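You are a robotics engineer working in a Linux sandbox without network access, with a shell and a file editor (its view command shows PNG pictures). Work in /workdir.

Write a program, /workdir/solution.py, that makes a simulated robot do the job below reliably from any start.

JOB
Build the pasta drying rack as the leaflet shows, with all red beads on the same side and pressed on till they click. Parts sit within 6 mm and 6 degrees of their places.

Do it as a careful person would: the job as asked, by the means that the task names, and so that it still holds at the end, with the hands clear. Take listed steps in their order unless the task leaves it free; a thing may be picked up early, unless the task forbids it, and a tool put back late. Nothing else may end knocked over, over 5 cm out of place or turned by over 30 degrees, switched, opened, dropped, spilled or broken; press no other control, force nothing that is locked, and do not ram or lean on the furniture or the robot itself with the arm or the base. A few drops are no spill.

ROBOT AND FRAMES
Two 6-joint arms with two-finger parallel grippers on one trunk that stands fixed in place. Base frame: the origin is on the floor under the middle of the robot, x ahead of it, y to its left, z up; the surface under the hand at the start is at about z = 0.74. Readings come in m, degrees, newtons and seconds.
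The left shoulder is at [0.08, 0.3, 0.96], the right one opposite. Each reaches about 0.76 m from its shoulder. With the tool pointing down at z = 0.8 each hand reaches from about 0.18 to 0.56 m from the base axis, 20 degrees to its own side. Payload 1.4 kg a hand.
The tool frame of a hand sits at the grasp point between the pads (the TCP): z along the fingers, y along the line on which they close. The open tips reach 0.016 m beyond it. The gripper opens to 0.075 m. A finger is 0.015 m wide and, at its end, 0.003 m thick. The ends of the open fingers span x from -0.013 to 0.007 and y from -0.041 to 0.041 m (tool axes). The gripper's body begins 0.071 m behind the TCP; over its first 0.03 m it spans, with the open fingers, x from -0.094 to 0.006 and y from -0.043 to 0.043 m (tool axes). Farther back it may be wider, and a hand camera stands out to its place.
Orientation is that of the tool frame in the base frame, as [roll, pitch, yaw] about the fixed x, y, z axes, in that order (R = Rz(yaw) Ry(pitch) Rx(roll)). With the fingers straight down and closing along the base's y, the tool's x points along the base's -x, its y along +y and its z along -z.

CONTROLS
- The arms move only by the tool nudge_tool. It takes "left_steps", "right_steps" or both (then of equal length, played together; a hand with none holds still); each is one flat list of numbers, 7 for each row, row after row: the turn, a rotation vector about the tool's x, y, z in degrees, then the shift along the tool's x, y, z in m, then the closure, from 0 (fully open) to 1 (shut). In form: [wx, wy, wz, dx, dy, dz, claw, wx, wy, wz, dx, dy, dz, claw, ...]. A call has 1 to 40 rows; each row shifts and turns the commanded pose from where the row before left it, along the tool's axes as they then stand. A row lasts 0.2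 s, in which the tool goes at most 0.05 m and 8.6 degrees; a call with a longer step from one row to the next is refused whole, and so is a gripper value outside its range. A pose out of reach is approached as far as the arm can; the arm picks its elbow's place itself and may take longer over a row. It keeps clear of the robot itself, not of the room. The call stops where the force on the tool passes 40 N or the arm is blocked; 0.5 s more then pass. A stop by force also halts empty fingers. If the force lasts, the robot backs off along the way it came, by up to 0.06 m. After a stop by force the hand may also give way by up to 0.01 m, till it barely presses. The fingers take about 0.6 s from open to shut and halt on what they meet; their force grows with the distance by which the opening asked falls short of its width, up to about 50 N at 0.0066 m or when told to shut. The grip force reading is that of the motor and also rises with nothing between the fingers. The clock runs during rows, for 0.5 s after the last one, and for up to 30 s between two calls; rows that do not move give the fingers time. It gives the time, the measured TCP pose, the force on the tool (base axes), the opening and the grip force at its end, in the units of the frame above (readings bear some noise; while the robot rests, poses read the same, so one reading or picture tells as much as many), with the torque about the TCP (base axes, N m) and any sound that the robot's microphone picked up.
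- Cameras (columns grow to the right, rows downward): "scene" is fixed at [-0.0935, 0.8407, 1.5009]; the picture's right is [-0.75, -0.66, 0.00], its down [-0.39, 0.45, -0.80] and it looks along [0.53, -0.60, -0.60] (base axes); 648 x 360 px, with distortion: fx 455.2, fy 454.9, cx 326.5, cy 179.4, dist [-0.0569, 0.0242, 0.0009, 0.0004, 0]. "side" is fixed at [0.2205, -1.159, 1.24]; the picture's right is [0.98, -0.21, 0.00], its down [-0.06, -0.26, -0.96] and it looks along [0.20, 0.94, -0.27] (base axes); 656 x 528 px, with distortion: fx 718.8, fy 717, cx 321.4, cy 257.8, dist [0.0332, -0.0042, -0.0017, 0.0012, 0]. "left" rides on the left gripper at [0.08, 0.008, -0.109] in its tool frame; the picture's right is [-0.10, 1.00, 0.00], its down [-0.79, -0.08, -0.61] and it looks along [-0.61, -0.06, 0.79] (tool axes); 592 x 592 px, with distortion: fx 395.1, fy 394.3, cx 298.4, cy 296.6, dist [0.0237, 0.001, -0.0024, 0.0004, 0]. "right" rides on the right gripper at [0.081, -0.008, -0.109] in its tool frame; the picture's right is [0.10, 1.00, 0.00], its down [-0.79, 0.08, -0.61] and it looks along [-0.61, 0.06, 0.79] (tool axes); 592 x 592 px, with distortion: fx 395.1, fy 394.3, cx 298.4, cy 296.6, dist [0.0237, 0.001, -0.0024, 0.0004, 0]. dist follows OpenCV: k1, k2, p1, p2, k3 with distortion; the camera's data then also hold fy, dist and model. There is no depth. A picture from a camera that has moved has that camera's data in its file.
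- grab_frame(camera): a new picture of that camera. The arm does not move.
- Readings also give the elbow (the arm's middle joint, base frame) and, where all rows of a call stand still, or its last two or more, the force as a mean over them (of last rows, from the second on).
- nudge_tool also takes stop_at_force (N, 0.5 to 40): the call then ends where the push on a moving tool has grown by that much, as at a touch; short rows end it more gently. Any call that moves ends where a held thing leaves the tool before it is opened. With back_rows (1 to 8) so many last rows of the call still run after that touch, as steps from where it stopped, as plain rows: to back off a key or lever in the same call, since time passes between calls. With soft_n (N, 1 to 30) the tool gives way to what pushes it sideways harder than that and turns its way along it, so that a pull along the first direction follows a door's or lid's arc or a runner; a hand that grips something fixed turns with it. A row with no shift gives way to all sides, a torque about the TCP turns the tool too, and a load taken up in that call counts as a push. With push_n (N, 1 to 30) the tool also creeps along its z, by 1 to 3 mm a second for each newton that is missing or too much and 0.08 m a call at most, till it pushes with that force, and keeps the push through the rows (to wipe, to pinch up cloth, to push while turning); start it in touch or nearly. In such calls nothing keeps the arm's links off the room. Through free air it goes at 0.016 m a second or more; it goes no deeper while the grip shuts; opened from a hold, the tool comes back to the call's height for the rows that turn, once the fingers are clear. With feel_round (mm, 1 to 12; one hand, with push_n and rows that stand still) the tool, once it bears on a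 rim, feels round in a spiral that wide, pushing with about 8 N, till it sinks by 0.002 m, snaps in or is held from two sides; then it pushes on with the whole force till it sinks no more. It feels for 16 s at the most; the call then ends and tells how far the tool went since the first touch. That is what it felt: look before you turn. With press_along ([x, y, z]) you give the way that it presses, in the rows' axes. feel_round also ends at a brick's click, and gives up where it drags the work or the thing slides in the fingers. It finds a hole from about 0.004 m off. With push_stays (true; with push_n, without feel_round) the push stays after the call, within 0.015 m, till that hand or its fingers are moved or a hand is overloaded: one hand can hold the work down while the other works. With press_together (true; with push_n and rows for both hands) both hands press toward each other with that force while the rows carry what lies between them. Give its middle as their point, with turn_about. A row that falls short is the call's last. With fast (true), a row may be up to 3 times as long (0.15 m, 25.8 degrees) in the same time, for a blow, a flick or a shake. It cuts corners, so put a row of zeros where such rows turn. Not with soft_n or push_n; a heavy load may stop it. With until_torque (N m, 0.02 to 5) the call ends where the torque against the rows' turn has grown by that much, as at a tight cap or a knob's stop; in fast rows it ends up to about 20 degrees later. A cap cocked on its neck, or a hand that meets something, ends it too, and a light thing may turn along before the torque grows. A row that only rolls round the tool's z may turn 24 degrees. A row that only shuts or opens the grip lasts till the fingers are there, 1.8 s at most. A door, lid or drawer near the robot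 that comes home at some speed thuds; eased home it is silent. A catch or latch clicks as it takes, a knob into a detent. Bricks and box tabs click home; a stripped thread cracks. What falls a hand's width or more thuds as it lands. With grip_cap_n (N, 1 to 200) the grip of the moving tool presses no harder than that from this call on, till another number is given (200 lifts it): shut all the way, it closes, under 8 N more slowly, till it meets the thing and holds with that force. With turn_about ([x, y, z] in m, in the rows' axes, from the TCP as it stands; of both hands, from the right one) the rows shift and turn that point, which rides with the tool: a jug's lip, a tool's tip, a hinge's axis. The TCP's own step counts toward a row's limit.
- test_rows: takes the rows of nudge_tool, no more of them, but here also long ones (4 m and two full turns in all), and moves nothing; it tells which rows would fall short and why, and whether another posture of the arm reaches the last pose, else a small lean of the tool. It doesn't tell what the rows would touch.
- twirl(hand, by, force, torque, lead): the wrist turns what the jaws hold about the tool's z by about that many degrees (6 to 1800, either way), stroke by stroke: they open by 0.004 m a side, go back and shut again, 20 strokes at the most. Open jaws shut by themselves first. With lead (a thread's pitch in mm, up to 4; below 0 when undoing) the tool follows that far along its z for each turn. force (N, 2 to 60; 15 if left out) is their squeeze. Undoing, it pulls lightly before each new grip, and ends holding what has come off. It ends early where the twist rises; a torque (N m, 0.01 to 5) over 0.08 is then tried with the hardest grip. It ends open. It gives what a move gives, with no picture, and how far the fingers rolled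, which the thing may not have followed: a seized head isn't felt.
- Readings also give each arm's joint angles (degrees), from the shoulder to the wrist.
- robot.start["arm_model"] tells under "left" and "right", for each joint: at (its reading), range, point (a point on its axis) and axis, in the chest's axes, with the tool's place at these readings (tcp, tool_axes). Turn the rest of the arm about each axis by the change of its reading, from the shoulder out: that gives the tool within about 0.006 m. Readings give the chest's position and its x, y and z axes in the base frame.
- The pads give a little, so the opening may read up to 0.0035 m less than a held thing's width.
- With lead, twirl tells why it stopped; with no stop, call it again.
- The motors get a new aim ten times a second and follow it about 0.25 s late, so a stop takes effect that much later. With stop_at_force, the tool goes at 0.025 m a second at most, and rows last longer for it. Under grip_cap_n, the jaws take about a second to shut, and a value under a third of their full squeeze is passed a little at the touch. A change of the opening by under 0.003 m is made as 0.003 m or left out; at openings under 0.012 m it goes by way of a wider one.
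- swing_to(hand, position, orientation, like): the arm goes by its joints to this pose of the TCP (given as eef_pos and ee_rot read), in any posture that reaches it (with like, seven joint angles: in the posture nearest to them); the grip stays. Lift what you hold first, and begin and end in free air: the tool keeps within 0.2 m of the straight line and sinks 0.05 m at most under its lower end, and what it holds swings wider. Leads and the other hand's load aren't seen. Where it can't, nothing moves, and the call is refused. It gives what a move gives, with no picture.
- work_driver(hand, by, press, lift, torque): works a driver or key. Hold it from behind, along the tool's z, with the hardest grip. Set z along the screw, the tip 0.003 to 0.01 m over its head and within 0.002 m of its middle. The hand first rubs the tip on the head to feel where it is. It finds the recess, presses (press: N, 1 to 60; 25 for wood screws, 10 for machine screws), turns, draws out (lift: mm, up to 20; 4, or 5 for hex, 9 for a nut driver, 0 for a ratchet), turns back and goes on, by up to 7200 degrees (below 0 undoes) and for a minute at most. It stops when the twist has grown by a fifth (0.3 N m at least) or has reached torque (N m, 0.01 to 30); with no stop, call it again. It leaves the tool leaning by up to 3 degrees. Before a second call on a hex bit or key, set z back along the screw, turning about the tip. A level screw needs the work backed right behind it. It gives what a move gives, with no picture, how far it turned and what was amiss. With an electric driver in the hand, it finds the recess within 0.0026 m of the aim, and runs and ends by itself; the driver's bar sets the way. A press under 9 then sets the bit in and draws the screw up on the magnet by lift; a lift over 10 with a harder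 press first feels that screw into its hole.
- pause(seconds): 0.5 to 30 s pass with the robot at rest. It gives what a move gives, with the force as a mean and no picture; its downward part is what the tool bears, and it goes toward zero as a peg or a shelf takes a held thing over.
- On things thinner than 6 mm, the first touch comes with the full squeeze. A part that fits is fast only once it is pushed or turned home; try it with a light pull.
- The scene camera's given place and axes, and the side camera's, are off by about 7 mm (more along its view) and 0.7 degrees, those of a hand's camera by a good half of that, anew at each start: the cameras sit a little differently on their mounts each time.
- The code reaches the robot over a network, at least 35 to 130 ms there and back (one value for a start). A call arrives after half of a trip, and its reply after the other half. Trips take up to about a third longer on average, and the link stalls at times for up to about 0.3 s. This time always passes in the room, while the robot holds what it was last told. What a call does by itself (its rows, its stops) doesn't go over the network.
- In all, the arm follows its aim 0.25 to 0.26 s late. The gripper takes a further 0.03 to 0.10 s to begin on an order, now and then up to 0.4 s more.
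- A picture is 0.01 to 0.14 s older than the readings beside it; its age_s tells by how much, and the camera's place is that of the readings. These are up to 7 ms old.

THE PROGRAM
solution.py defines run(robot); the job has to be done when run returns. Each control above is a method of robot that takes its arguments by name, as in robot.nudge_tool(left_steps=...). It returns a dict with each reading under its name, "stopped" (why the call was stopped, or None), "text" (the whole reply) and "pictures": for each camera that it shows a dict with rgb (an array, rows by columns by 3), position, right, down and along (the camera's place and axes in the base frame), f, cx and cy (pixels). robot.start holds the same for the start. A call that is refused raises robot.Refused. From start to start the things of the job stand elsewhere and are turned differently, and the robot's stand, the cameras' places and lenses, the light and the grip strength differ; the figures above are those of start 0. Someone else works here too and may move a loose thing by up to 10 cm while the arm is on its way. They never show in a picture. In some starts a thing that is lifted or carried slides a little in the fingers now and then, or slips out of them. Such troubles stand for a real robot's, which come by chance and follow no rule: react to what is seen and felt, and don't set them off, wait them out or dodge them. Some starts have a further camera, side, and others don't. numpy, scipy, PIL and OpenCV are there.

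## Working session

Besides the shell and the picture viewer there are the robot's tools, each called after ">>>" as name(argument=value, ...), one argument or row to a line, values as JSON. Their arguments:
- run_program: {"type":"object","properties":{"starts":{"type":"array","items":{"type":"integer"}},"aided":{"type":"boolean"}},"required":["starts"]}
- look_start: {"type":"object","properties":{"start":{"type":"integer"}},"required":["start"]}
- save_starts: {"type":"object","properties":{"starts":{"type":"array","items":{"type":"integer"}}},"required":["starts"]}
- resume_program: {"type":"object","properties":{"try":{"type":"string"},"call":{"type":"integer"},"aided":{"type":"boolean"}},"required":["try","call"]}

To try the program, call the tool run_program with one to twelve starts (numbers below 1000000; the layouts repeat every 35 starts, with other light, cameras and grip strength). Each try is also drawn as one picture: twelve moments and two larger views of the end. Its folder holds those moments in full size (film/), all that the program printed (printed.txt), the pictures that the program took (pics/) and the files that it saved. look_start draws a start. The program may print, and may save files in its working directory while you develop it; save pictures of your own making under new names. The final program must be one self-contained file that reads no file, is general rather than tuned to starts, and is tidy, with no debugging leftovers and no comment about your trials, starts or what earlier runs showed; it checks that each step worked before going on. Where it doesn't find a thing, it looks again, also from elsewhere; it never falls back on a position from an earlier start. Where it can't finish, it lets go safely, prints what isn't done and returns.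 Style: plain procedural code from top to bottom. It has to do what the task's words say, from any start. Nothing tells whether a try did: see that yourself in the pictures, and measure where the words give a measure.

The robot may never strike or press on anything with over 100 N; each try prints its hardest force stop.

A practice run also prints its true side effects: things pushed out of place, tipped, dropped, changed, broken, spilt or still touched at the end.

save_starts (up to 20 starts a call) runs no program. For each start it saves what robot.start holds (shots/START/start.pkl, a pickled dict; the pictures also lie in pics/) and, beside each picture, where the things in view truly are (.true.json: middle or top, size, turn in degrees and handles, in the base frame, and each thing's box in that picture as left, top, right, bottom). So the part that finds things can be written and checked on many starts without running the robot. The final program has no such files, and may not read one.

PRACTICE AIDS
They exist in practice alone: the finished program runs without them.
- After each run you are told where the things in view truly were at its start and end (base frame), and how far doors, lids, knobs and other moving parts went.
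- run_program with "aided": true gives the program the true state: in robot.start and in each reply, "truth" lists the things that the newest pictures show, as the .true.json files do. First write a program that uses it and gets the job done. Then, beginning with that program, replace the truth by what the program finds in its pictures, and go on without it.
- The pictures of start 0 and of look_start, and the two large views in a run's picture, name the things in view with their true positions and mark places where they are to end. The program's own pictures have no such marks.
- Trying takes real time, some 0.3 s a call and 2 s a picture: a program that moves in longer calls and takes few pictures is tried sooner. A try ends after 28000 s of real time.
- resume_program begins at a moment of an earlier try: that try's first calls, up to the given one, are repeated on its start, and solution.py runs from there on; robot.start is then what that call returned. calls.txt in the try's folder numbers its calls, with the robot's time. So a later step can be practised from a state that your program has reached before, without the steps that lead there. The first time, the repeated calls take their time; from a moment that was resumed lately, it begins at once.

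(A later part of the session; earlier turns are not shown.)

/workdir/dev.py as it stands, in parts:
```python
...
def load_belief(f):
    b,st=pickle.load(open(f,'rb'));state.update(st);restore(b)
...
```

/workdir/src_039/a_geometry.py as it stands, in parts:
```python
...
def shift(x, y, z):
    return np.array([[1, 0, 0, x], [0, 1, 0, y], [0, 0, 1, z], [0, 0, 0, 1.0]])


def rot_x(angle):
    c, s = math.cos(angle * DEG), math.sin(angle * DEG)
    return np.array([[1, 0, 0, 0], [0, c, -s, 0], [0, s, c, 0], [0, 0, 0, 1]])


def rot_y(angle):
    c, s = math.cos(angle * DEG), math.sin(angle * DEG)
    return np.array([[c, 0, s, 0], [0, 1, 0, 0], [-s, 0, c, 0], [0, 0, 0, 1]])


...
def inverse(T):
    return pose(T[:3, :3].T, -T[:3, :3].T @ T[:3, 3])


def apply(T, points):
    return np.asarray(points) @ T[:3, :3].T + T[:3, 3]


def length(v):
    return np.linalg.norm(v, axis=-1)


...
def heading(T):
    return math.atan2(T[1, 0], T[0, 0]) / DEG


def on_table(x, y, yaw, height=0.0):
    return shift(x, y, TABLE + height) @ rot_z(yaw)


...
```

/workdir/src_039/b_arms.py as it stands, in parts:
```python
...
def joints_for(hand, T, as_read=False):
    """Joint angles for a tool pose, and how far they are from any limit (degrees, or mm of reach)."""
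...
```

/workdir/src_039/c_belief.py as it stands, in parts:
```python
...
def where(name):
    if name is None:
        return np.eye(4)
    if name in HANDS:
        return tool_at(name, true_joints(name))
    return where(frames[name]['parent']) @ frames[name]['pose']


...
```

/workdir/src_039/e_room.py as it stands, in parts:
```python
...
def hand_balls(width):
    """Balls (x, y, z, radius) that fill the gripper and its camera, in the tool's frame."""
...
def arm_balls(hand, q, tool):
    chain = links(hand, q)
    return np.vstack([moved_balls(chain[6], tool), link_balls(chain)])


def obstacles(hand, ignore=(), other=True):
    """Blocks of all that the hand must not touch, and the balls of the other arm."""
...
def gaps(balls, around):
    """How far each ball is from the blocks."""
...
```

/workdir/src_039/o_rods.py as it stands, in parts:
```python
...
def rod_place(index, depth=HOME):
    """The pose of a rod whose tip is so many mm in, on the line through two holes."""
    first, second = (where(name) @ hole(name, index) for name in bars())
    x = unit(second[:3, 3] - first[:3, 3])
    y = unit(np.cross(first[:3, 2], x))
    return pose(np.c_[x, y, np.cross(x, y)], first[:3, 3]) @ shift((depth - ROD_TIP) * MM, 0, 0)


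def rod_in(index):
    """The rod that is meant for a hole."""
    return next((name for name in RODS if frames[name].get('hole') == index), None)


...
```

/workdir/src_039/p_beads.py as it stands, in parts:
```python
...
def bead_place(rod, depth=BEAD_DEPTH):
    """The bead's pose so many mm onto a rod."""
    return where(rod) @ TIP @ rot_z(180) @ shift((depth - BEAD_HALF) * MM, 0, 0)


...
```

```bash
cd /workdir && cat > tmp/fm.py <<'EOF'
import sys; sys.path.insert(0,'/workdir')
from dev import *
load_belief('runs/039_start43/ck_690.pkl')
for h in HANDS: arms[h]['errors']*=0;frames[h+' mount']['pose']=SHOULDER[h]
for n in ('stand','leaflet','cradle','holder','strip'): frames[n]['lost']=True
for n in BEADS: frames[n]['lost']=True
for i in range(6): frames[rod_in(i)]['pose']=inverse(where('foot'))@rod_place(i,HOME-4)
flip=heading(where('foot'))<0
F=hand_balls(.032)
def best(hand,opts,around):
    out=[]
    for poses in opts:
        f=[joints_for(hand,P) for P in poses];r=min(x[1] for x in f)
        if r>-10: out.append((r,poses,f))
    out.sort(key=lambda e:-e[0])
    for r,poses,f in out:
        if all((gaps(arm_balls(hand,q,F),around)/(0.002+0.06*length(arm_balls(hand,q,F)[:,:3]-P[:3,3]).clip(0,.2))).min()>.4 for (q,_),P in zip(f,poses)): return r
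    return -99
rows=[]
for x,y,hd in [(x,y,hd) for x in (.6,.63,.66) for y in (.03,) for hd in (70,76,82,88,94)]+[(x,y,hd) for x,y in ((.52,-.22),(.5,-.18),(.55,-.15),(.6,.1),(.6,-.05)) for hd in (45,55,65,75,85,95)]:
    frames['foot']['pose']=on_table(x,y,hd-180*flip);T=rod_place(0);around=obstacles('right',(),False)
    R=best('right',[[T@shift(-.004,0,0)@g,T@g@BACK] for pitch in range(40,91,5) for spin in range(-150,31,10) for g in [rot_x(spin)@shift(-.009,0,.002)@rot_y(180-pitch)]],around)
    G=[shift((3-16*s)*MM,0,(16*c+7*s-6.3)*MM)@rot_y(180-p) for p in (30,35,40,45) for s,c in [(math.sin(p*DEG),math.cos(p*DEG))]]
    L=best('left',[[bead_place(rod_in(0),d)@rot_x(spin)@g for d in (4,-40)] for spin in range(-30,151,10) for g in G],around)
    S=on_table(x,y,hd);w=lambda a,b,h:length(apply(S,[a,b,0])[:2]-SHOULDER[h][:2,3])*1000
    print(x,y,hd,'R %.0f L %.0f'%(R,L),' wr %.0f %.0f  wl %.0f %.0f'%(w(-.23,.03,'right'),w(-.2,.0,'right'),w(.23,.03,'left'),w(.2,0,'left')))
EOF
timeout 580 python tmp/fm.py | paste - - 
```

```text
0.6 0.03 70 R 41 L -99  wr 451 493  wl 592 614	0.6 0.03 76 R 33 L 3  wr 469 510  wl 568 593
0.6 0.03 82 R 31 L 22  wr 490 529  wl 544 572	0.6 0.03 88 R 28 L 27  wr 512 549  wl 520 551
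0.6 0.03 94 R 28 L 32  wr 535 569  wl 496 531	0.63 0.03 70 R 34 L -99  wr 479 521  wl 622 644
0.63 0.03 76 R 33 L -99  wr 498 539  wl 598 623	0.63 0.03 82 R 31 L 6  wr 519 558  wl 574 602
0.63 0.03 88 R 28 L 27  wr 542 578  wl 549 581	0.63 0.03 94 R 28 L 32  wr 565 598  wl 526 560
0.66 0.03 70 R 34 L -99  wr 509 550  wl 652 673	0.66 0.03 76 R 33 L -99  wr 528 568  wl 628 653
0.66 0.03 82 R 31 L -99  wr 549 587  wl 604 632	0.66 0.03 88 R 28 L 8  wr 571 607  wl 579 611
0.66 0.03 94 R 20 L 31  wr 594 628  wl 556 590	0.52 -0.22 45 R 47 L -99  wr 283 324  wl 689 711
0.52 -0.22 55 R 39 L -99  wr 317 355  wl 649 676	0.52 -0.22 65 R 24 L -99  wr 355 389  wl 608 641
0.52 -0.22 75 R 18 L 21  wr 395 424  wl 570 607	0.52 -0.22 85 R 9 L 41  wr 435 458  wl 535 575
0.52 -0.22 95 R 1 L 51  wr 475 492  wl 504 547	0.5 -0.18 45 R 50 L -99  wr 257 299  wl 653 673
0.5 -0.18 55 R 44 L -99  wr 288 328  wl 612 638	0.5 -0.18 65 R 32 L 15  wr 325 361  wl 572 604
0.5 -0.18 75 R 15 L 34  wr 364 395  wl 533 569	0.5 -0.18 85 R 13 L 43  wr 404 430  wl 497 537
0.5 -0.18 95 R 4 L 54  wr 444 464  wl 465 507	0.55 -0.15 45 R 56 L -99  wr 306 349  wl 685 703
0.55 -0.15 55 R 48 L -99  wr 334 376  wl 645 669	0.55 -0.15 65 R 37 L -99  wr 368 407  wl 605 634
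0.55 -0.15 75 R 20 L 25  wr 407 440  wl 565 600	0.55 -0.15 85 R 19 L 37  wr 447 475  wl 527 566
0.55 -0.15 95 R 10 L 47  wr 487 510  wl 494 535	0.6 0.1 45 R 76 L -99  wr 440 475  wl 682 684
0.6 0.1 55 R 68 L -99  wr 447 486  wl 647 656	0.6 0.1 65 R 52 L -99  wr 463 505  wl 610 625
0.6 0.1 75 R 36 L -99  wr 488 530  wl 571 592	0.6 0.1 85 R 32 L 17  wr 520 560  wl 531 557
0.6 0.1 95 R 28 L 28  wr 556 592  wl 491 523	0.6 -0.05 45 R 68 L -99  wr 372 413  wl 701 713
0.6 -0.05 55 R 58 L -99  wr 392 434  wl 663 681	0.6 -0.05 65 R 47 L -99  wr 419 461  wl 623 647
0.6 -0.05 75 R 31 L -2  wr 453 492  wl 583 612	0.6 -0.05 85 R 28 L 31  wr 491 525  wl 543 577
0.6 -0.05 95 R 23 L 39  wr 530 560  wl 505 544	
```

```bash
cd /workdir && wc -l src/*.py dev.py dry.py && cat src/a_geometry.py src/b_arms.py
```

```text
   117 src/a_geometry.py
    95 src/b_arms.py
   195 src/c_belief.py
    76 src/d_shapes.py
    80 src/e_room.py
   231 src/f_vision.py
   144 src/g_motion.py
    56 src/h_travel.py
   197 src/i_finding.py
   166 src/j_looking.py
   180 src/k_handling.py
    78 src/l_foot.py
    78 src/m_uprights.py
   127 src/n_tray.py
   267 src/o_rods.py
   129 src/p_beads.py
   125 src/q_job.py
    69 dev.py
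    69 dry.py
  2479 total
"""Builds the pasta drying rack: foot, uprights, tray, rods, beads.

A Kalman filter holds the poses of all things together with the errors of the arms and cameras.
It is fed by fitting the edges of the things' shapes to pictures. Lengths are in m, joint angles in
degrees, poses are 4 x 4 matrices, and twists are (shift, turn in rad).
"""
import itertools
import math

import cv2
import numpy as np
from scipy.spatial import ConvexHull
from scipy.spatial.transform import Rotation

MM = 0.001
DEG = math.pi / 180
TABLE = 0.74
HANDS = ('left', 'right')
OTHER = {'left': 'right', 'right': 'left'}

state = {}      # robot, last reply, covariance, random numbers
arms = {}       # per hand: readings, command, estimated errors
frames = {}     # per thing and camera: parent, pose in the parent, place in the covariance, shape


class Failed(Exception):
    """A step did not work."""


class NoWay(Failed):
    """An arm cannot get to a place; nothing has moved."""


class Unseen(Failed):
    """A thing is not where it was."""

    def __init__(self, name):
        super().__init__('the %s is not seen where it should be' % name)
        self.name = name


# ---------------------------------------------------------------- geometry

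def shift(x, y, z):
    return np.array([[1, 0, 0, x], [0, 1, 0, y], [0, 0, 1, z], [0, 0, 0, 1.0]])


def rot_x(angle):
    c, s = math.cos(angle * DEG), math.sin(angle * DEG)
    return np.array([[1, 0, 0, 0], [0, c, -s, 0], [0, s, c, 0], [0, 0, 0, 1]])


def rot_y(angle):
    c, s = math.cos(angle * DEG), math.sin(angle * DEG)
    return np.array([[c, 0, s, 0], [0, 1, 0, 0], [-s, 0, c, 0], [0, 0, 0, 1]])


def rot_z(angle):
    c, s = math.cos(angle * DEG), math.sin(angle * DEG)
    return np.array([[c, -s, 0, 0], [s, c, 0, 0], [0, 0, 1, 0], [0, 0, 0, 1]])


def pose(rotation, position):
    out = np.eye(4)
    out[:3, :3], out[:3, 3] = rotation, position
    return out


def inverse(T):
    return pose(T[:3, :3].T, -T[:3, :3].T @ T[:3, 3])


def apply(T, points):
    return np.asarray(points) @ T[:3, :3].T + T[:3, 3]


def length(v):
    return np.linalg.norm(v, axis=-1)


def unit(v):
    return np.asarray(v) / (length(v)[..., None] + 1e-12)


def from_twist(twist):
    return pose(cv2.Rodrigues(np.array(twist[3:], float))[0], twist[:3])


def twist_of(T):
    return np.r_[T[:3, 3], Rotation.from_matrix(T[:3, :3]).as_rotvec()]


def adjoint(T):
    """Turns a twist in the frame T into one in the frame that T is given in."""
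    x, y, z = T[:3, 3]
    out = np.zeros((6, 6))
    out[:3, :3] = out[3:, 3:] = T[:3, :3]
    out[:3, 3:] = np.array([[0, -z, y], [z, 0, -x], [-y, x, 0]]) @ T[:3, :3]
    return out


def spread(mm, degrees):
    """Six tolerances or deviations, from one or three in mm and one or three in degrees."""
    return np.r_[np.ones(3) * mm * MM, np.ones(3) * degrees * DEG]


def heading(T):
    return math.atan2(T[1, 0], T[0, 0]) / DEG


def on_table(x, y, yaw, height=0.0):
    return shift(x, y, TABLE + height) @ rot_z(yaw)


DOWN = rot_y(180)


# ---------------------------------------------------------------- the arms' kinematics

SHOULDER = {'left': shift(0.06, 0.3, 0.96), 'right': shift(0.06, -0.3, 0.96)}
FLANGE = shift(0.1663, 0, -0.044) @ rot_y(90)
LIMITS = np.array([[-148, -88, 2, -88, -88, -118], [148, 118, 175, 88, 88, 118]])
MASSES = ((1, 1.47, (0, 0, 0.132)), (2, 0.98, (0.122, 0, 0.03)), (3, 0.87, (0.066, 0, 0)), (5, 0.7, (0.075, 0, 0)))
STIFFNESS = np.array([80, 80, 80, 11, 11, 11]) * DEG        # N m per degree
BACKLASH = np.array([0.2, 0, 0, 0, 0.09, 0.09])


def mount(hand, as_read):
    return SHOULDER[hand] if as_read else frames[hand + ' mount']['pose']


def links(hand, q, as_read=False):
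    """Frames of the joints (base, shoulder, elbow, wrist pitch, wrist yaw, roll) and of the tool."""
    out = [mount(hand, as_read) @ rot_z(q[0])]
    out.append(out[-1] @ shift(0.02, 0, 0) @ rot_y(q[1]))
    out.append(out[-1] @ shift(0, 0, 0.264) @ rot_y(q[2] - 90))
    out.append(out[-1] @ shift(0.245, 0, 0.06) @ rot_y(q[3]))
    out.append(out[-1] @ shift(0.074, 0, 0) @ rot_z(q[4]))
    out.append(out[-1] @ rot_x(q[5]))
    out.append(out[-1] @ FLANGE)
    return np.array(out)


def tool_at(hand, q, as_read=False):
    return links(hand, q, as_read)[6]


def screws(chain):
    """The twist of each joint, as columns."""
    axes = chain[np.arange(6), :3, [2, 1, 1, 1, 2, 0]]
    return np.vstack([np.cross(chain[:6, :3, 3], axes).T, axes.T])


def joints_for(hand, T, as_read=False):
    """Joint angles for a tool pose, and how far they are from any limit (degrees, or mm of reach)."""
    last = inverse(mount(hand, as_read)) @ T @ inverse(FLANGE)
    base = math.atan2(last[1, 3], last[0, 3]) / DEG
    last = rot_z(-base) @ last
    yaw = math.asin(np.clip(last[1, 0], -1, 1)) / DEG
    pitch = math.atan2(-last[2, 0], last[0, 0])
    roll = math.atan2(-last[1, 2], last[1, 1]) / DEG
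    x, z = last[0, 3] - 0.02 - 0.074 * math.cos(pitch), last[2, 3] + 0.074 * math.sin(pitch)
    upper, fore = 0.264, math.hypot(0.245, 0.06)
    bend = math.acos(np.clip((x * x + z * z - upper ** 2 - fore ** 2) / (2 * upper * fore), -1, 1))
    shoulder = (math.atan2(x, z) - math.atan2(fore * math.sin(bend), upper + fore * math.cos(bend))) / DEG
    elbow = (bend + math.atan2(0.06, 0.245)) / DEG
    q = np.array([base, shoulder, elbow, (pitch / DEG - shoulder - elbow + 270) % 360 - 180, yaw, roll])
    return q, min((q - LIMITS[0]).min(), (LIMITS[1] - q).min(), (upper + fore - math.hypot(x, z)) / MM)


def read_pose(reply, hand):
    return pose(Rotation.from_euler('xyz', reply[hand + '_ee_rot'], degrees=True).as_matrix(), reply[hand + '_eef_pos'])


def read_joints(reply, hand):
    """Joint angles, made finer than they are read by also using the tool's and the elbow's places."""
    a, side = reply[hand + '_joint angles'], 1 if hand == 'right' else -1
    q = np.array([side * a[0], a[1], a[3], a[4], side * (90 - a[5]), side * a[6]])
    chain = links(hand, q, True)
    twists, scale = screws(chain), spread(0.1, 0.04)
    tool = adjoint(inverse(chain[6])) @ twists / scale[:, None]
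    elbow = (adjoint(shift(*-chain[2, :3, 3])) @ twists)[:3] * [1, 1, 0, 0, 0, 0] / scale[0]
    misses = np.r_[twist_of(inverse(chain[6]) @ read_pose(reply, hand)) / scale,
                   (reply[hand + '_elbow'] - chain[2, :3, 3]) / scale[0], np.zeros(6)]
    return q + np.linalg.lstsq(np.vstack([tool, elbow, np.eye(6) / scale[3]]), misses, rcond=None)[0] / DEG


def torques(hand, q):
    """Joint torques from the arm's own weight, and from the load on the tool."""
    chain = links(hand, q)
    twists, own = screws(chain), np.zeros(6)
    for joint, mass, middle in MASSES:
        x, y, _ = apply(chain[joint], middle)
        own[:joint + 1] += twists[:, :joint + 1].T @ [0, 0, -1, -y, x, 0] * mass * 9.81
    point, force = arms[hand]['load']
    return own, twists.T @ np.r_[force, np.cross(apply(chain[6], point), force)]


def error_terms(hand, q):
    """How the joints' true angles depend on the arm's errors: offsets, passing errors, flex."""
    torque = sum(torques(hand, q))
    return np.c_[np.eye(6), np.eye(6), torque * [1, 1, 1, 0, 0, 0], torque * [0, 0, 0, 1, 1, 1]]


def joint_errors(hand, q):
    return error_terms(hand, q) @ arms[hand]['errors'] + arms[hand]['slack']


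def true_joints(hand):
    return arms[hand]['q'] + joint_errors(hand, arms[hand]['q'])
```

```bash
cd /workdir && cat src/c_belief.py src/d_shapes.py src/e_room.py
```

```text
# ---------------------------------------------------------------- the belief about arms, cameras and things

PASSING = np.array([0.1, 0.05, 0.05, 0.1, 0.15, 0.1])      # deviation of the joints' passing errors


def grow_belief(deviations):
    """Makes room for more unknowns and tells where they are."""
    count = len(state['cov'])
    place = slice(count, count + len(deviations))
    state['cov'] = np.pad(state['cov'], (0, len(deviations)))
    state['cov'][place, place] = np.diag(np.square(deviations))
    return place


def put(name, parent, T, deviations, shape=None):
    """Sets a frame's pose in its parent (a frame, a hand or None) and forgets what was known of it."""
    if name not in frames:
        frames[name] = {'place': grow_belief(deviations), 'shape': shape}
    frames[name].update(parent=parent, pose=T, lost=False)
    state['cov'][frames[name]['place']] = state['cov'][:, frames[name]['place']] = 0
    set_play(name, deviations)
    loosen(name, 1)


def set_play(name, deviations, about=np.eye(4)):
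    """Tells how a frame may move in its parent, in the axes of a frame given in its own."""
    frames[name]['play'] = adjoint(about) * deviations


def loosen(name, times):
    """Allows for a frame having moved by so many times its play."""
    place, moves = frames[name]['place'], frames[name]['play'] * times
    state['cov'][place, place] += moves @ moves.T


def linearised(name):
    """The pose of a frame or hand in the base frame, and its twist as a function of the unknowns."""
    if name is None or name in HANDS:
        J = np.zeros((6, len(state['cov'])))
        if name is None:
            return np.eye(4), J
        chain = links(name, true_joints(name))
        J[:, arms[name]['place']] = screws(chain) @ error_terms(name, arms[name]['q']) * DEG
        return chain[6], J + linearised(name + ' mount')[1]
    T, J = linearised(frames[name]['parent'])
    T = T @ frames[name]['pose']
    J[:, frames[name]['place']] += adjoint(T)
    return T, J


def where(name):
    if name is None:
        return np.eye(4)
    if name in HANDS:
        return tool_at(name, true_joints(name))
    return where(frames[name]['parent']) @ frames[name]['pose']


def relative(name, other):
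    """The pose of a frame in another, and its twist in its own axes as a function of the unknowns."""
    (T, J), (U, K) = linearised(name), linearised(other)
    return inverse(U) @ T, adjoint(inverse(T)) @ (J - K)


def doubt(name, other, point=np.eye(4)):
    """Deviations of a frame fixed on one thing, relative to another thing."""
    H = adjoint(inverse(point)) @ relative(name, other)[1]
    return np.sqrt(np.diag(H @ state['cov'] @ H.T))


def attach(name, parent):
    """Lets a frame ride on another parent from now on."""
    T, H = relative(name, parent)
    change = np.eye(len(state['cov']))
    change[frames[name]['place']] = H
    state['cov'] = change @ state['cov'] @ change.T
    frames[name].update(parent=parent, pose=T)


def correct(step):
    for arm in arms.values():
        arm['errors'] = arm['errors'] + step[arm['place']]
    for frame in frames.values():
        frame['pose'] = frame['pose'] @ from_twist(step[frame['place']])


def insist(name, other, T, deviations, point=np.eye(4)):
    """Takes in that a frame fixed on a thing lies at T in another thing, within so much."""
    now, H = relative(name, other)
    miss = -twist_of(inverse(T) @ now @ point)
    H = adjoint(inverse(point)) @ H
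    turn = (inverse(T) @ now @ point)[:3, :3]
    H = np.vstack([turn @ H[:3], turn @ H[3:]])
    gain = state['cov'] @ H.T @ np.linalg.inv(H @ state['cov'] @ H.T + np.diag(np.square(deviations)))
    correct(gain @ miss)
    state['cov'] = state['cov'] - gain @ H @ state['cov']


def snapshot():
    return state['cov'].copy(), *({name: dict(entry) for name, entry in table.items()} for table in (arms, frames))


def restore(saved):
    state['cov'] = saved[0].copy()
    for table, entries in zip((arms, frames), saved[1:]):
        table.clear()
        table.update({name: dict(entry) for name, entry in entries.items()})


def carrier(name):
    """The hand that a frame rides on, or None."""
    while name is not None and name not in HANDS:
        name = frames[name]['parent']
    return name


def held(hand):
    return next((name for name in things() if frames[name]['parent'] == hand), None)


def in_hand(names):
    return next((name for name in names if carrier(name)), None)


def family(name):
    """A frame and all that ride on it."""
    return [name] + [part for child, frame in frames.items() if frame['parent'] == name for part in family(child)]


def lineage(name):
    """A frame and those that it rides on, the lowest first."""
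    return [] if name is None or name in HANDS else lineage(frames[name]['parent']) + [name]


def things():
    return [name for name, frame in frames.items() if frame['shape'] and not frame['lost']]


def posture():
    return {hand: (arm['q'], arm['slack'], arm['width']) for hand, arm in arms.items()}


def set_posture(new):
    """Tells the belief where the arms are, or were for a picture. Joints that moved have new passing errors."""
    for hand, arm in arms.items():
        moved = abs(new[hand][0] - arm['q'])
        arm['q'], arm['slack'], arm['width'] = new[hand]
        keep = np.exp(-np.maximum(moved - 0.04, 0) / [0.5, 3, 3, 3, 1.5, 1.5] - 0.01)
        passing = np.arange(6, 12) + arm['place'].start
        arm['errors'] = arm['errors'] * np.r_[np.ones(6), keep, 1, 1]
        state['cov'][passing] *= keep[:, None]
        state['cov'][:, passing] *= keep
        state['cov'][passing, passing] += (1 - keep ** 2) * PASSING ** 2


def take_readings(reply):
    """Takes in a reply. A joint's backlash lies behind its last move, which after a long sweep its command shows."""
    state['reply'], new = reply, {}
    for hand, arm in arms.items():
        q = read_joints(reply, hand)
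        pull = joints_for(hand, arm['command'], True)[0] - q
        slack = np.where(arm.pop('swept', 0), -BACKLASH * np.clip(pull / 0.15, -1, 1), arm['slack'] - (q - arm['q']))
        new[hand] = q, slack.clip(-BACKLASH, BACKLASH), reply[hand + '_width']
    set_posture(new)


def begin(robot):
    start = robot.start
    arms.clear()
    frames.clear()
    state.update(robot=robot, reply=start, cov=np.zeros((0, 0)), random=np.random.default_rng(0), lenses={}, heard='')
    for hand in HANDS:
        arms[hand] = {'q': read_joints(start, hand), 'command': read_pose(start, hand), 'closure': 0.0,
                      'width': start[hand + '_width'], 'slack': np.zeros(6), 'load': (np.zeros(3), np.zeros(3)),
                      'errors': np.r_[np.zeros(12), 0.03, 0.15], 'trim': np.zeros(6), 'extra': np.zeros((2, 6)),
                      'place': grow_belief(np.r_[0.45, 0.15, 0.15, 2.3, 2.3, 2.3, PASSING, 0.01, 0.25])}
        put(hand + ' mount', None, SHOULDER[hand], spread([1.6, 1.6, 1], [0.17, 0.17, 0]))
        # The readings are zeroed in the home posture: there the offsets turn the tool but don't shift it.
        home = shift(0.4, SHOULDER[hand][1, 3], 0.88)
        shifts = (adjoint(inverse(home)) @ screws(links(hand, joints_for(hand, home @ DOWN)[0])))[:3] * DEG
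        change = np.eye(len(state['cov']))
        change[frames[hand + ' mount']['place'], arms[hand]['place']][:3, :6] = -shifts
        state['cov'] = change @ state['cov'] @ change.T
    for camera, picture in start['pictures'].items():
        u, _, v = np.linalg.svd(np.column_stack([picture['right'], picture['down'], picture['along']]))
        T = pose(u @ v, picture['position'])
        state['lenses'][camera] = {key: picture[key] for key in ('f', 'cx', 'cy')}
        state['lenses'][camera].update(fy=picture.get('fy', picture['f']), dist=picture.get('dist', np.zeros(5)),
                                       size=picture['rgb'].shape[1::-1])
        if camera in HANDS:
            put(camera + ' camera', camera, inverse(read_pose(start, camera)) @ T, spread([2.9, 2.9, 6], 0.33))
        else:
            put(camera + ' camera', None, T, spread([7, 7, 12], 0.7))


# ---------------------------------------------------------------- shapes (given in mm)
# A shape is a list of parts. A part has edges (two ends, the normals of two faces, whether it is a
# crease) and, if it is a solid, the planes of its convex hull and a block around it.

def solid(corners, is_round=False, crease=60):
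    corners = np.array(corners, float) * MM
    hull, edges = ConvexHull(corners), []
    for face, ends in enumerate(hull.simplices):
        for skip, neighbour in enumerate(hull.neighbors[face]):
            a, b = hull.equations[face, :3], hull.equations[neighbour, :3]
            if neighbour > face and a @ b < 1 - 1e-7:
                edges.append(np.r_[corners[np.delete(ends, skip)].ravel(), a, b, a @ b < math.cos(crease * DEG)])
    low, high = corners.min(0), corners.max(0)
    return {'edges': np.array(edges), 'planes': np.unique(hull.equations.round(7), axis=0),
            'middle': (low + high) / 2, 'half': (high - low) / 2, 'round': is_round}


def slab(x, y, levels):
    """A solid with a rectangular section around x, y; levels are (z, half length, half width)."""
    return solid([(x + i * a, y + j * b, z) for z, a, b in levels for i in (-1, 1) for j in (-1, 1)])


def block(x, y, half_x, half_y, low, high):
    return slab(x, y, [(low, half_x, half_y), (high, half_x, half_y)])


def circle(x, radius, y=0, z=0):
    return [(x, y + radius * math.cos(a), z + radius * math.sin(a)) for a in np.arange(24) * math.pi / 12]


def turned(profile):
    """A solid turned about the x axis; the profile is a list of (x, radius)."""
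    return solid([point for x, radius in profile for point in circle(x, radius)], True, 50)


def rim(corners, normal):
    """A closed line on a face, such as the mouth of a hole."""
    corners = np.array(corners, float) * MM
    return {'edges': np.array([np.r_[a, b, normal, normal, 1] for a, b in zip(corners, np.roll(corners, -1, 0))])}


def rectangle(x, half_x, half_y, z):
    return rim([(x + i * half_x, j * half_y, z) for i, j in ((1, 1), (1, -1), (-1, -1), (-1, 1))], [0, 0, 1])


SOCKET, SOCKET_TOP, PLATE_TOP = 105, 52, 18
HOLES, HOLE_HEIGHT, BAR_HALF = (-100, -60, -20, 20, 60, 100), 215, 8
ROD_TIP, HEAD_HALF, BEAD_HALF = 250, 10, 10.5

FOOT = [slab(0, 0, [(0, 134.3, 73.7), (16.8, 134.3, 73.7), (PLATE_TOP, 133.1, 72.5)])]
FOOT += [block(x, 0, 19.3, 26.2, PLATE_TOP, SOCKET_TOP) for x in (-SOCKET, SOCKET)]
FOOT += [rectangle(x, 10, 16.7, SOCKET_TOP) for x in (-SOCKET, SOCKET)]
UPRIGHT = [block(0, 0, 7.8, 14.8, 0, 200.2), block(0, 0, BAR_HALF, 118, 200.2, 229.8)]
UPRIGHT += [rim(circle(side * BAR_HALF, 6.5, y, HOLE_HEIGHT), [side, 0, 0]) for y in HOLES for side in (-1, 1)]
ROD = [turned([(-HEAD_HALF, 6.8), (-5.5, 11.4), (9.3, 11.4), (HEAD_HALF, 10.7)]),
       turned([(HEAD_HALF, 5.9), (ROD_TIP - 1.2, 5.9), (ROD_TIP - 0.2, 4.9)])]
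BEAD = [turned([(-10.3, 7), (-5.6, 11.4), (9.9, 11.4), (BEAD_HALF, 10.8)]), rim(circle(10, 6.2), [1, 0, 0])]
TRAY = [dict(block(0, 0, 78, 55, 0, 18), edges=np.zeros((0, 13))),
        rim([(math.copysign(72, math.cos(a)) + 6 * math.cos(a), math.copysign(49, math.sin(a)) + 6 * math.sin(a), 18)
             for a in np.add.outer(np.arange(4) * 90, [1, 30, 60, 89]).ravel() * DEG], [0, 0, 1])]
HOLDER = [block(0, 0, 61.8, 59.7, 0, 11.5)] + [block(x, 0, 16.8, 23.6, 11.5, 36) for x in (-32, 32)]
CRADLE = [block(0, 0, 90.5, 120.5, 0, 4)] + [block(x, 0, 6, 120.5, 4, 20) for x in (-80, 80)]
STRIP = [block(0, 0, 160, 18, 0, 5)] + [block(0, y, 156, 2, 5, 8) for y in (-10, 10)]
LEAFLET = [block(0.5, 0, 0.5, 209.5, 2, 301), dict(block(90, 0, 89, 209.5, 2, 200), edges=np.zeros((0, 13)))]

FINGER = ((16, -6, 3), (7, -11, 4), (0, -15, 6), (-10, -23, 9), (-20, -31, 13), (-30, -40, 16), (-40, -50, 20),
          (-48, -66, 23), (-56, -94, 26), (-71, -94, 26))       # z, least x and thickness, in the tool's frame
HAND_BODY = [block(-44, 0, 52, 46, -110, -67), block(-44, 0, 33, 33, -200, -110)]
FINGERS = {side: [solid([(x, side * y, z) for z, least, thick in levels for x in (least - 2, 8) for y in (-1, thick + 2)])
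                  for levels in (FINGER[:7], FINGER[6:])] for side in (-1, 1)}


def solids(shape):
    return [part for part in shape if 'planes' in part]


# ---------------------------------------------------------------- keeping clear of things

ROOM = [block(500, 0, 1500, 1500, 0, 740), block(0, 0, 160, 440, 835, 900), block(-50, 0, 50, 50, 900, 1700)]


def hand_balls(width):
    """Balls (x, y, z, radius) that fill the gripper and its camera, in the tool's frame."""
    balls = [(x, side * (width / 2 / MM + y), z, 1) for z, least, thick in FINGER for side in (-1, 1)
             for x in np.linspace(least, 6, min((6 - least) // 7 + 1, 6)) for y in ((1, thick - 1) if z <= 0 else (1.5,))]
    balls += [(x, y, z, 12) for x in np.linspace(-84, -4, 5) for y in np.linspace(-33, 33, 4) for z in (-79, -95)]
    balls += [(-44, 0, z, 33) for z in range(-110, -210, -20)]
    balls += [(x, 0, -125, 9) for x in range(0, 80, 15)] + [(88, 0, -120, 23)]
    return np.array(balls) * MM


def moved_balls(T, balls):
    return np.c_[apply(T, balls[:, :3]), balls[:, 3]]


def shape_balls(shape):
    balls = []
    for part in solids(shape):
        radius = part['half'].min()
        axes = [np.linspace(radius - half, half - radius, int((half - radius) / 0.008 + 1.7)) for half in part['half']]
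        balls += [np.r_[part['middle'] + point, radius] for point in itertools.product(*axes)]
    return np.array(balls)


def tool_balls(hand, width=None):
    """Balls of the gripper and of what it holds."""
    balls = [hand_balls(arms[hand]['width'] if width is None else width)]
    for name in things():
        if carrier(name) == hand:
            balls.append(moved_balls(inverse(where(hand)) @ where(name), shape_balls(frames[name]['shape'])))
    return np.vstack(balls)


def link_balls(chain):
    shoulder, elbow, wrist = chain[1:4, :3, 3]
    balls = [np.r_[apply(chain[3], [0.074, 0, 0.065]), 0.04], np.r_[wrist, 0.042]]
    balls += [np.r_[elbow + (wrist - elbow) * share, 0.045] for share in np.linspace(0, 0.85, 7)]
    return np.array(balls + [np.r_[shoulder + (elbow - shoulder) * share, 0.05] for share in (0.5, 0.75)])


def arm_balls(hand, q, tool):
    chain = links(hand, q)
    return np.vstack([moved_balls(chain[6], tool), link_balls(chain)])


def obstacles(hand, ignore=(), other=True):
    """Blocks of all that the hand must not touch, and the balls of the other arm."""
    placed = [(np.eye(4), part) for part in ROOM]
    for name in things():
        if carrier(name) != hand and name not in ignore:
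            placed += [(where(name), part) for part in solids(frames[name]['shape'])]
    second = OTHER[hand]
    return {'into': np.array([inverse(T @ shift(*part['middle'])) for T, part in placed]),
            'half': np.array([part['half'] for _, part in placed]),
            'round': np.array([part['round'] for _, part in placed]),
            'arm': arm_balls(second, true_joints(second), hand_balls(arms[second]['width']))[::-2] if other else None}


def gaps(balls, around):
    """How far each ball is from the blocks."""
    local = balls[:, :3] @ around['into'][:, :3, :3].transpose(0, 2, 1) + around['into'][:, None, :3, 3]
    local[around['round'], :, 1] = length(local[around['round'], :, 1:])
    local[around['round'], :, 2] = 0
    outside = abs(local) - around['half'][:, None]
    return (length(outside.clip(0)) + outside.max(2).clip(None, 0)).min(0) - balls[:, 3]


def between_arms(mine, theirs):
    return (length(mine[::-2, None, :3] - theirs[:, :3]) - mine[::-2, 3:] - theirs[:, 3]).min() - 0.02


def clearance(balls, around):
    gap = gaps(balls, around).min()
    return gap if around['arm'] is None else min(gap, between_arms(balls, around['arm']))
```

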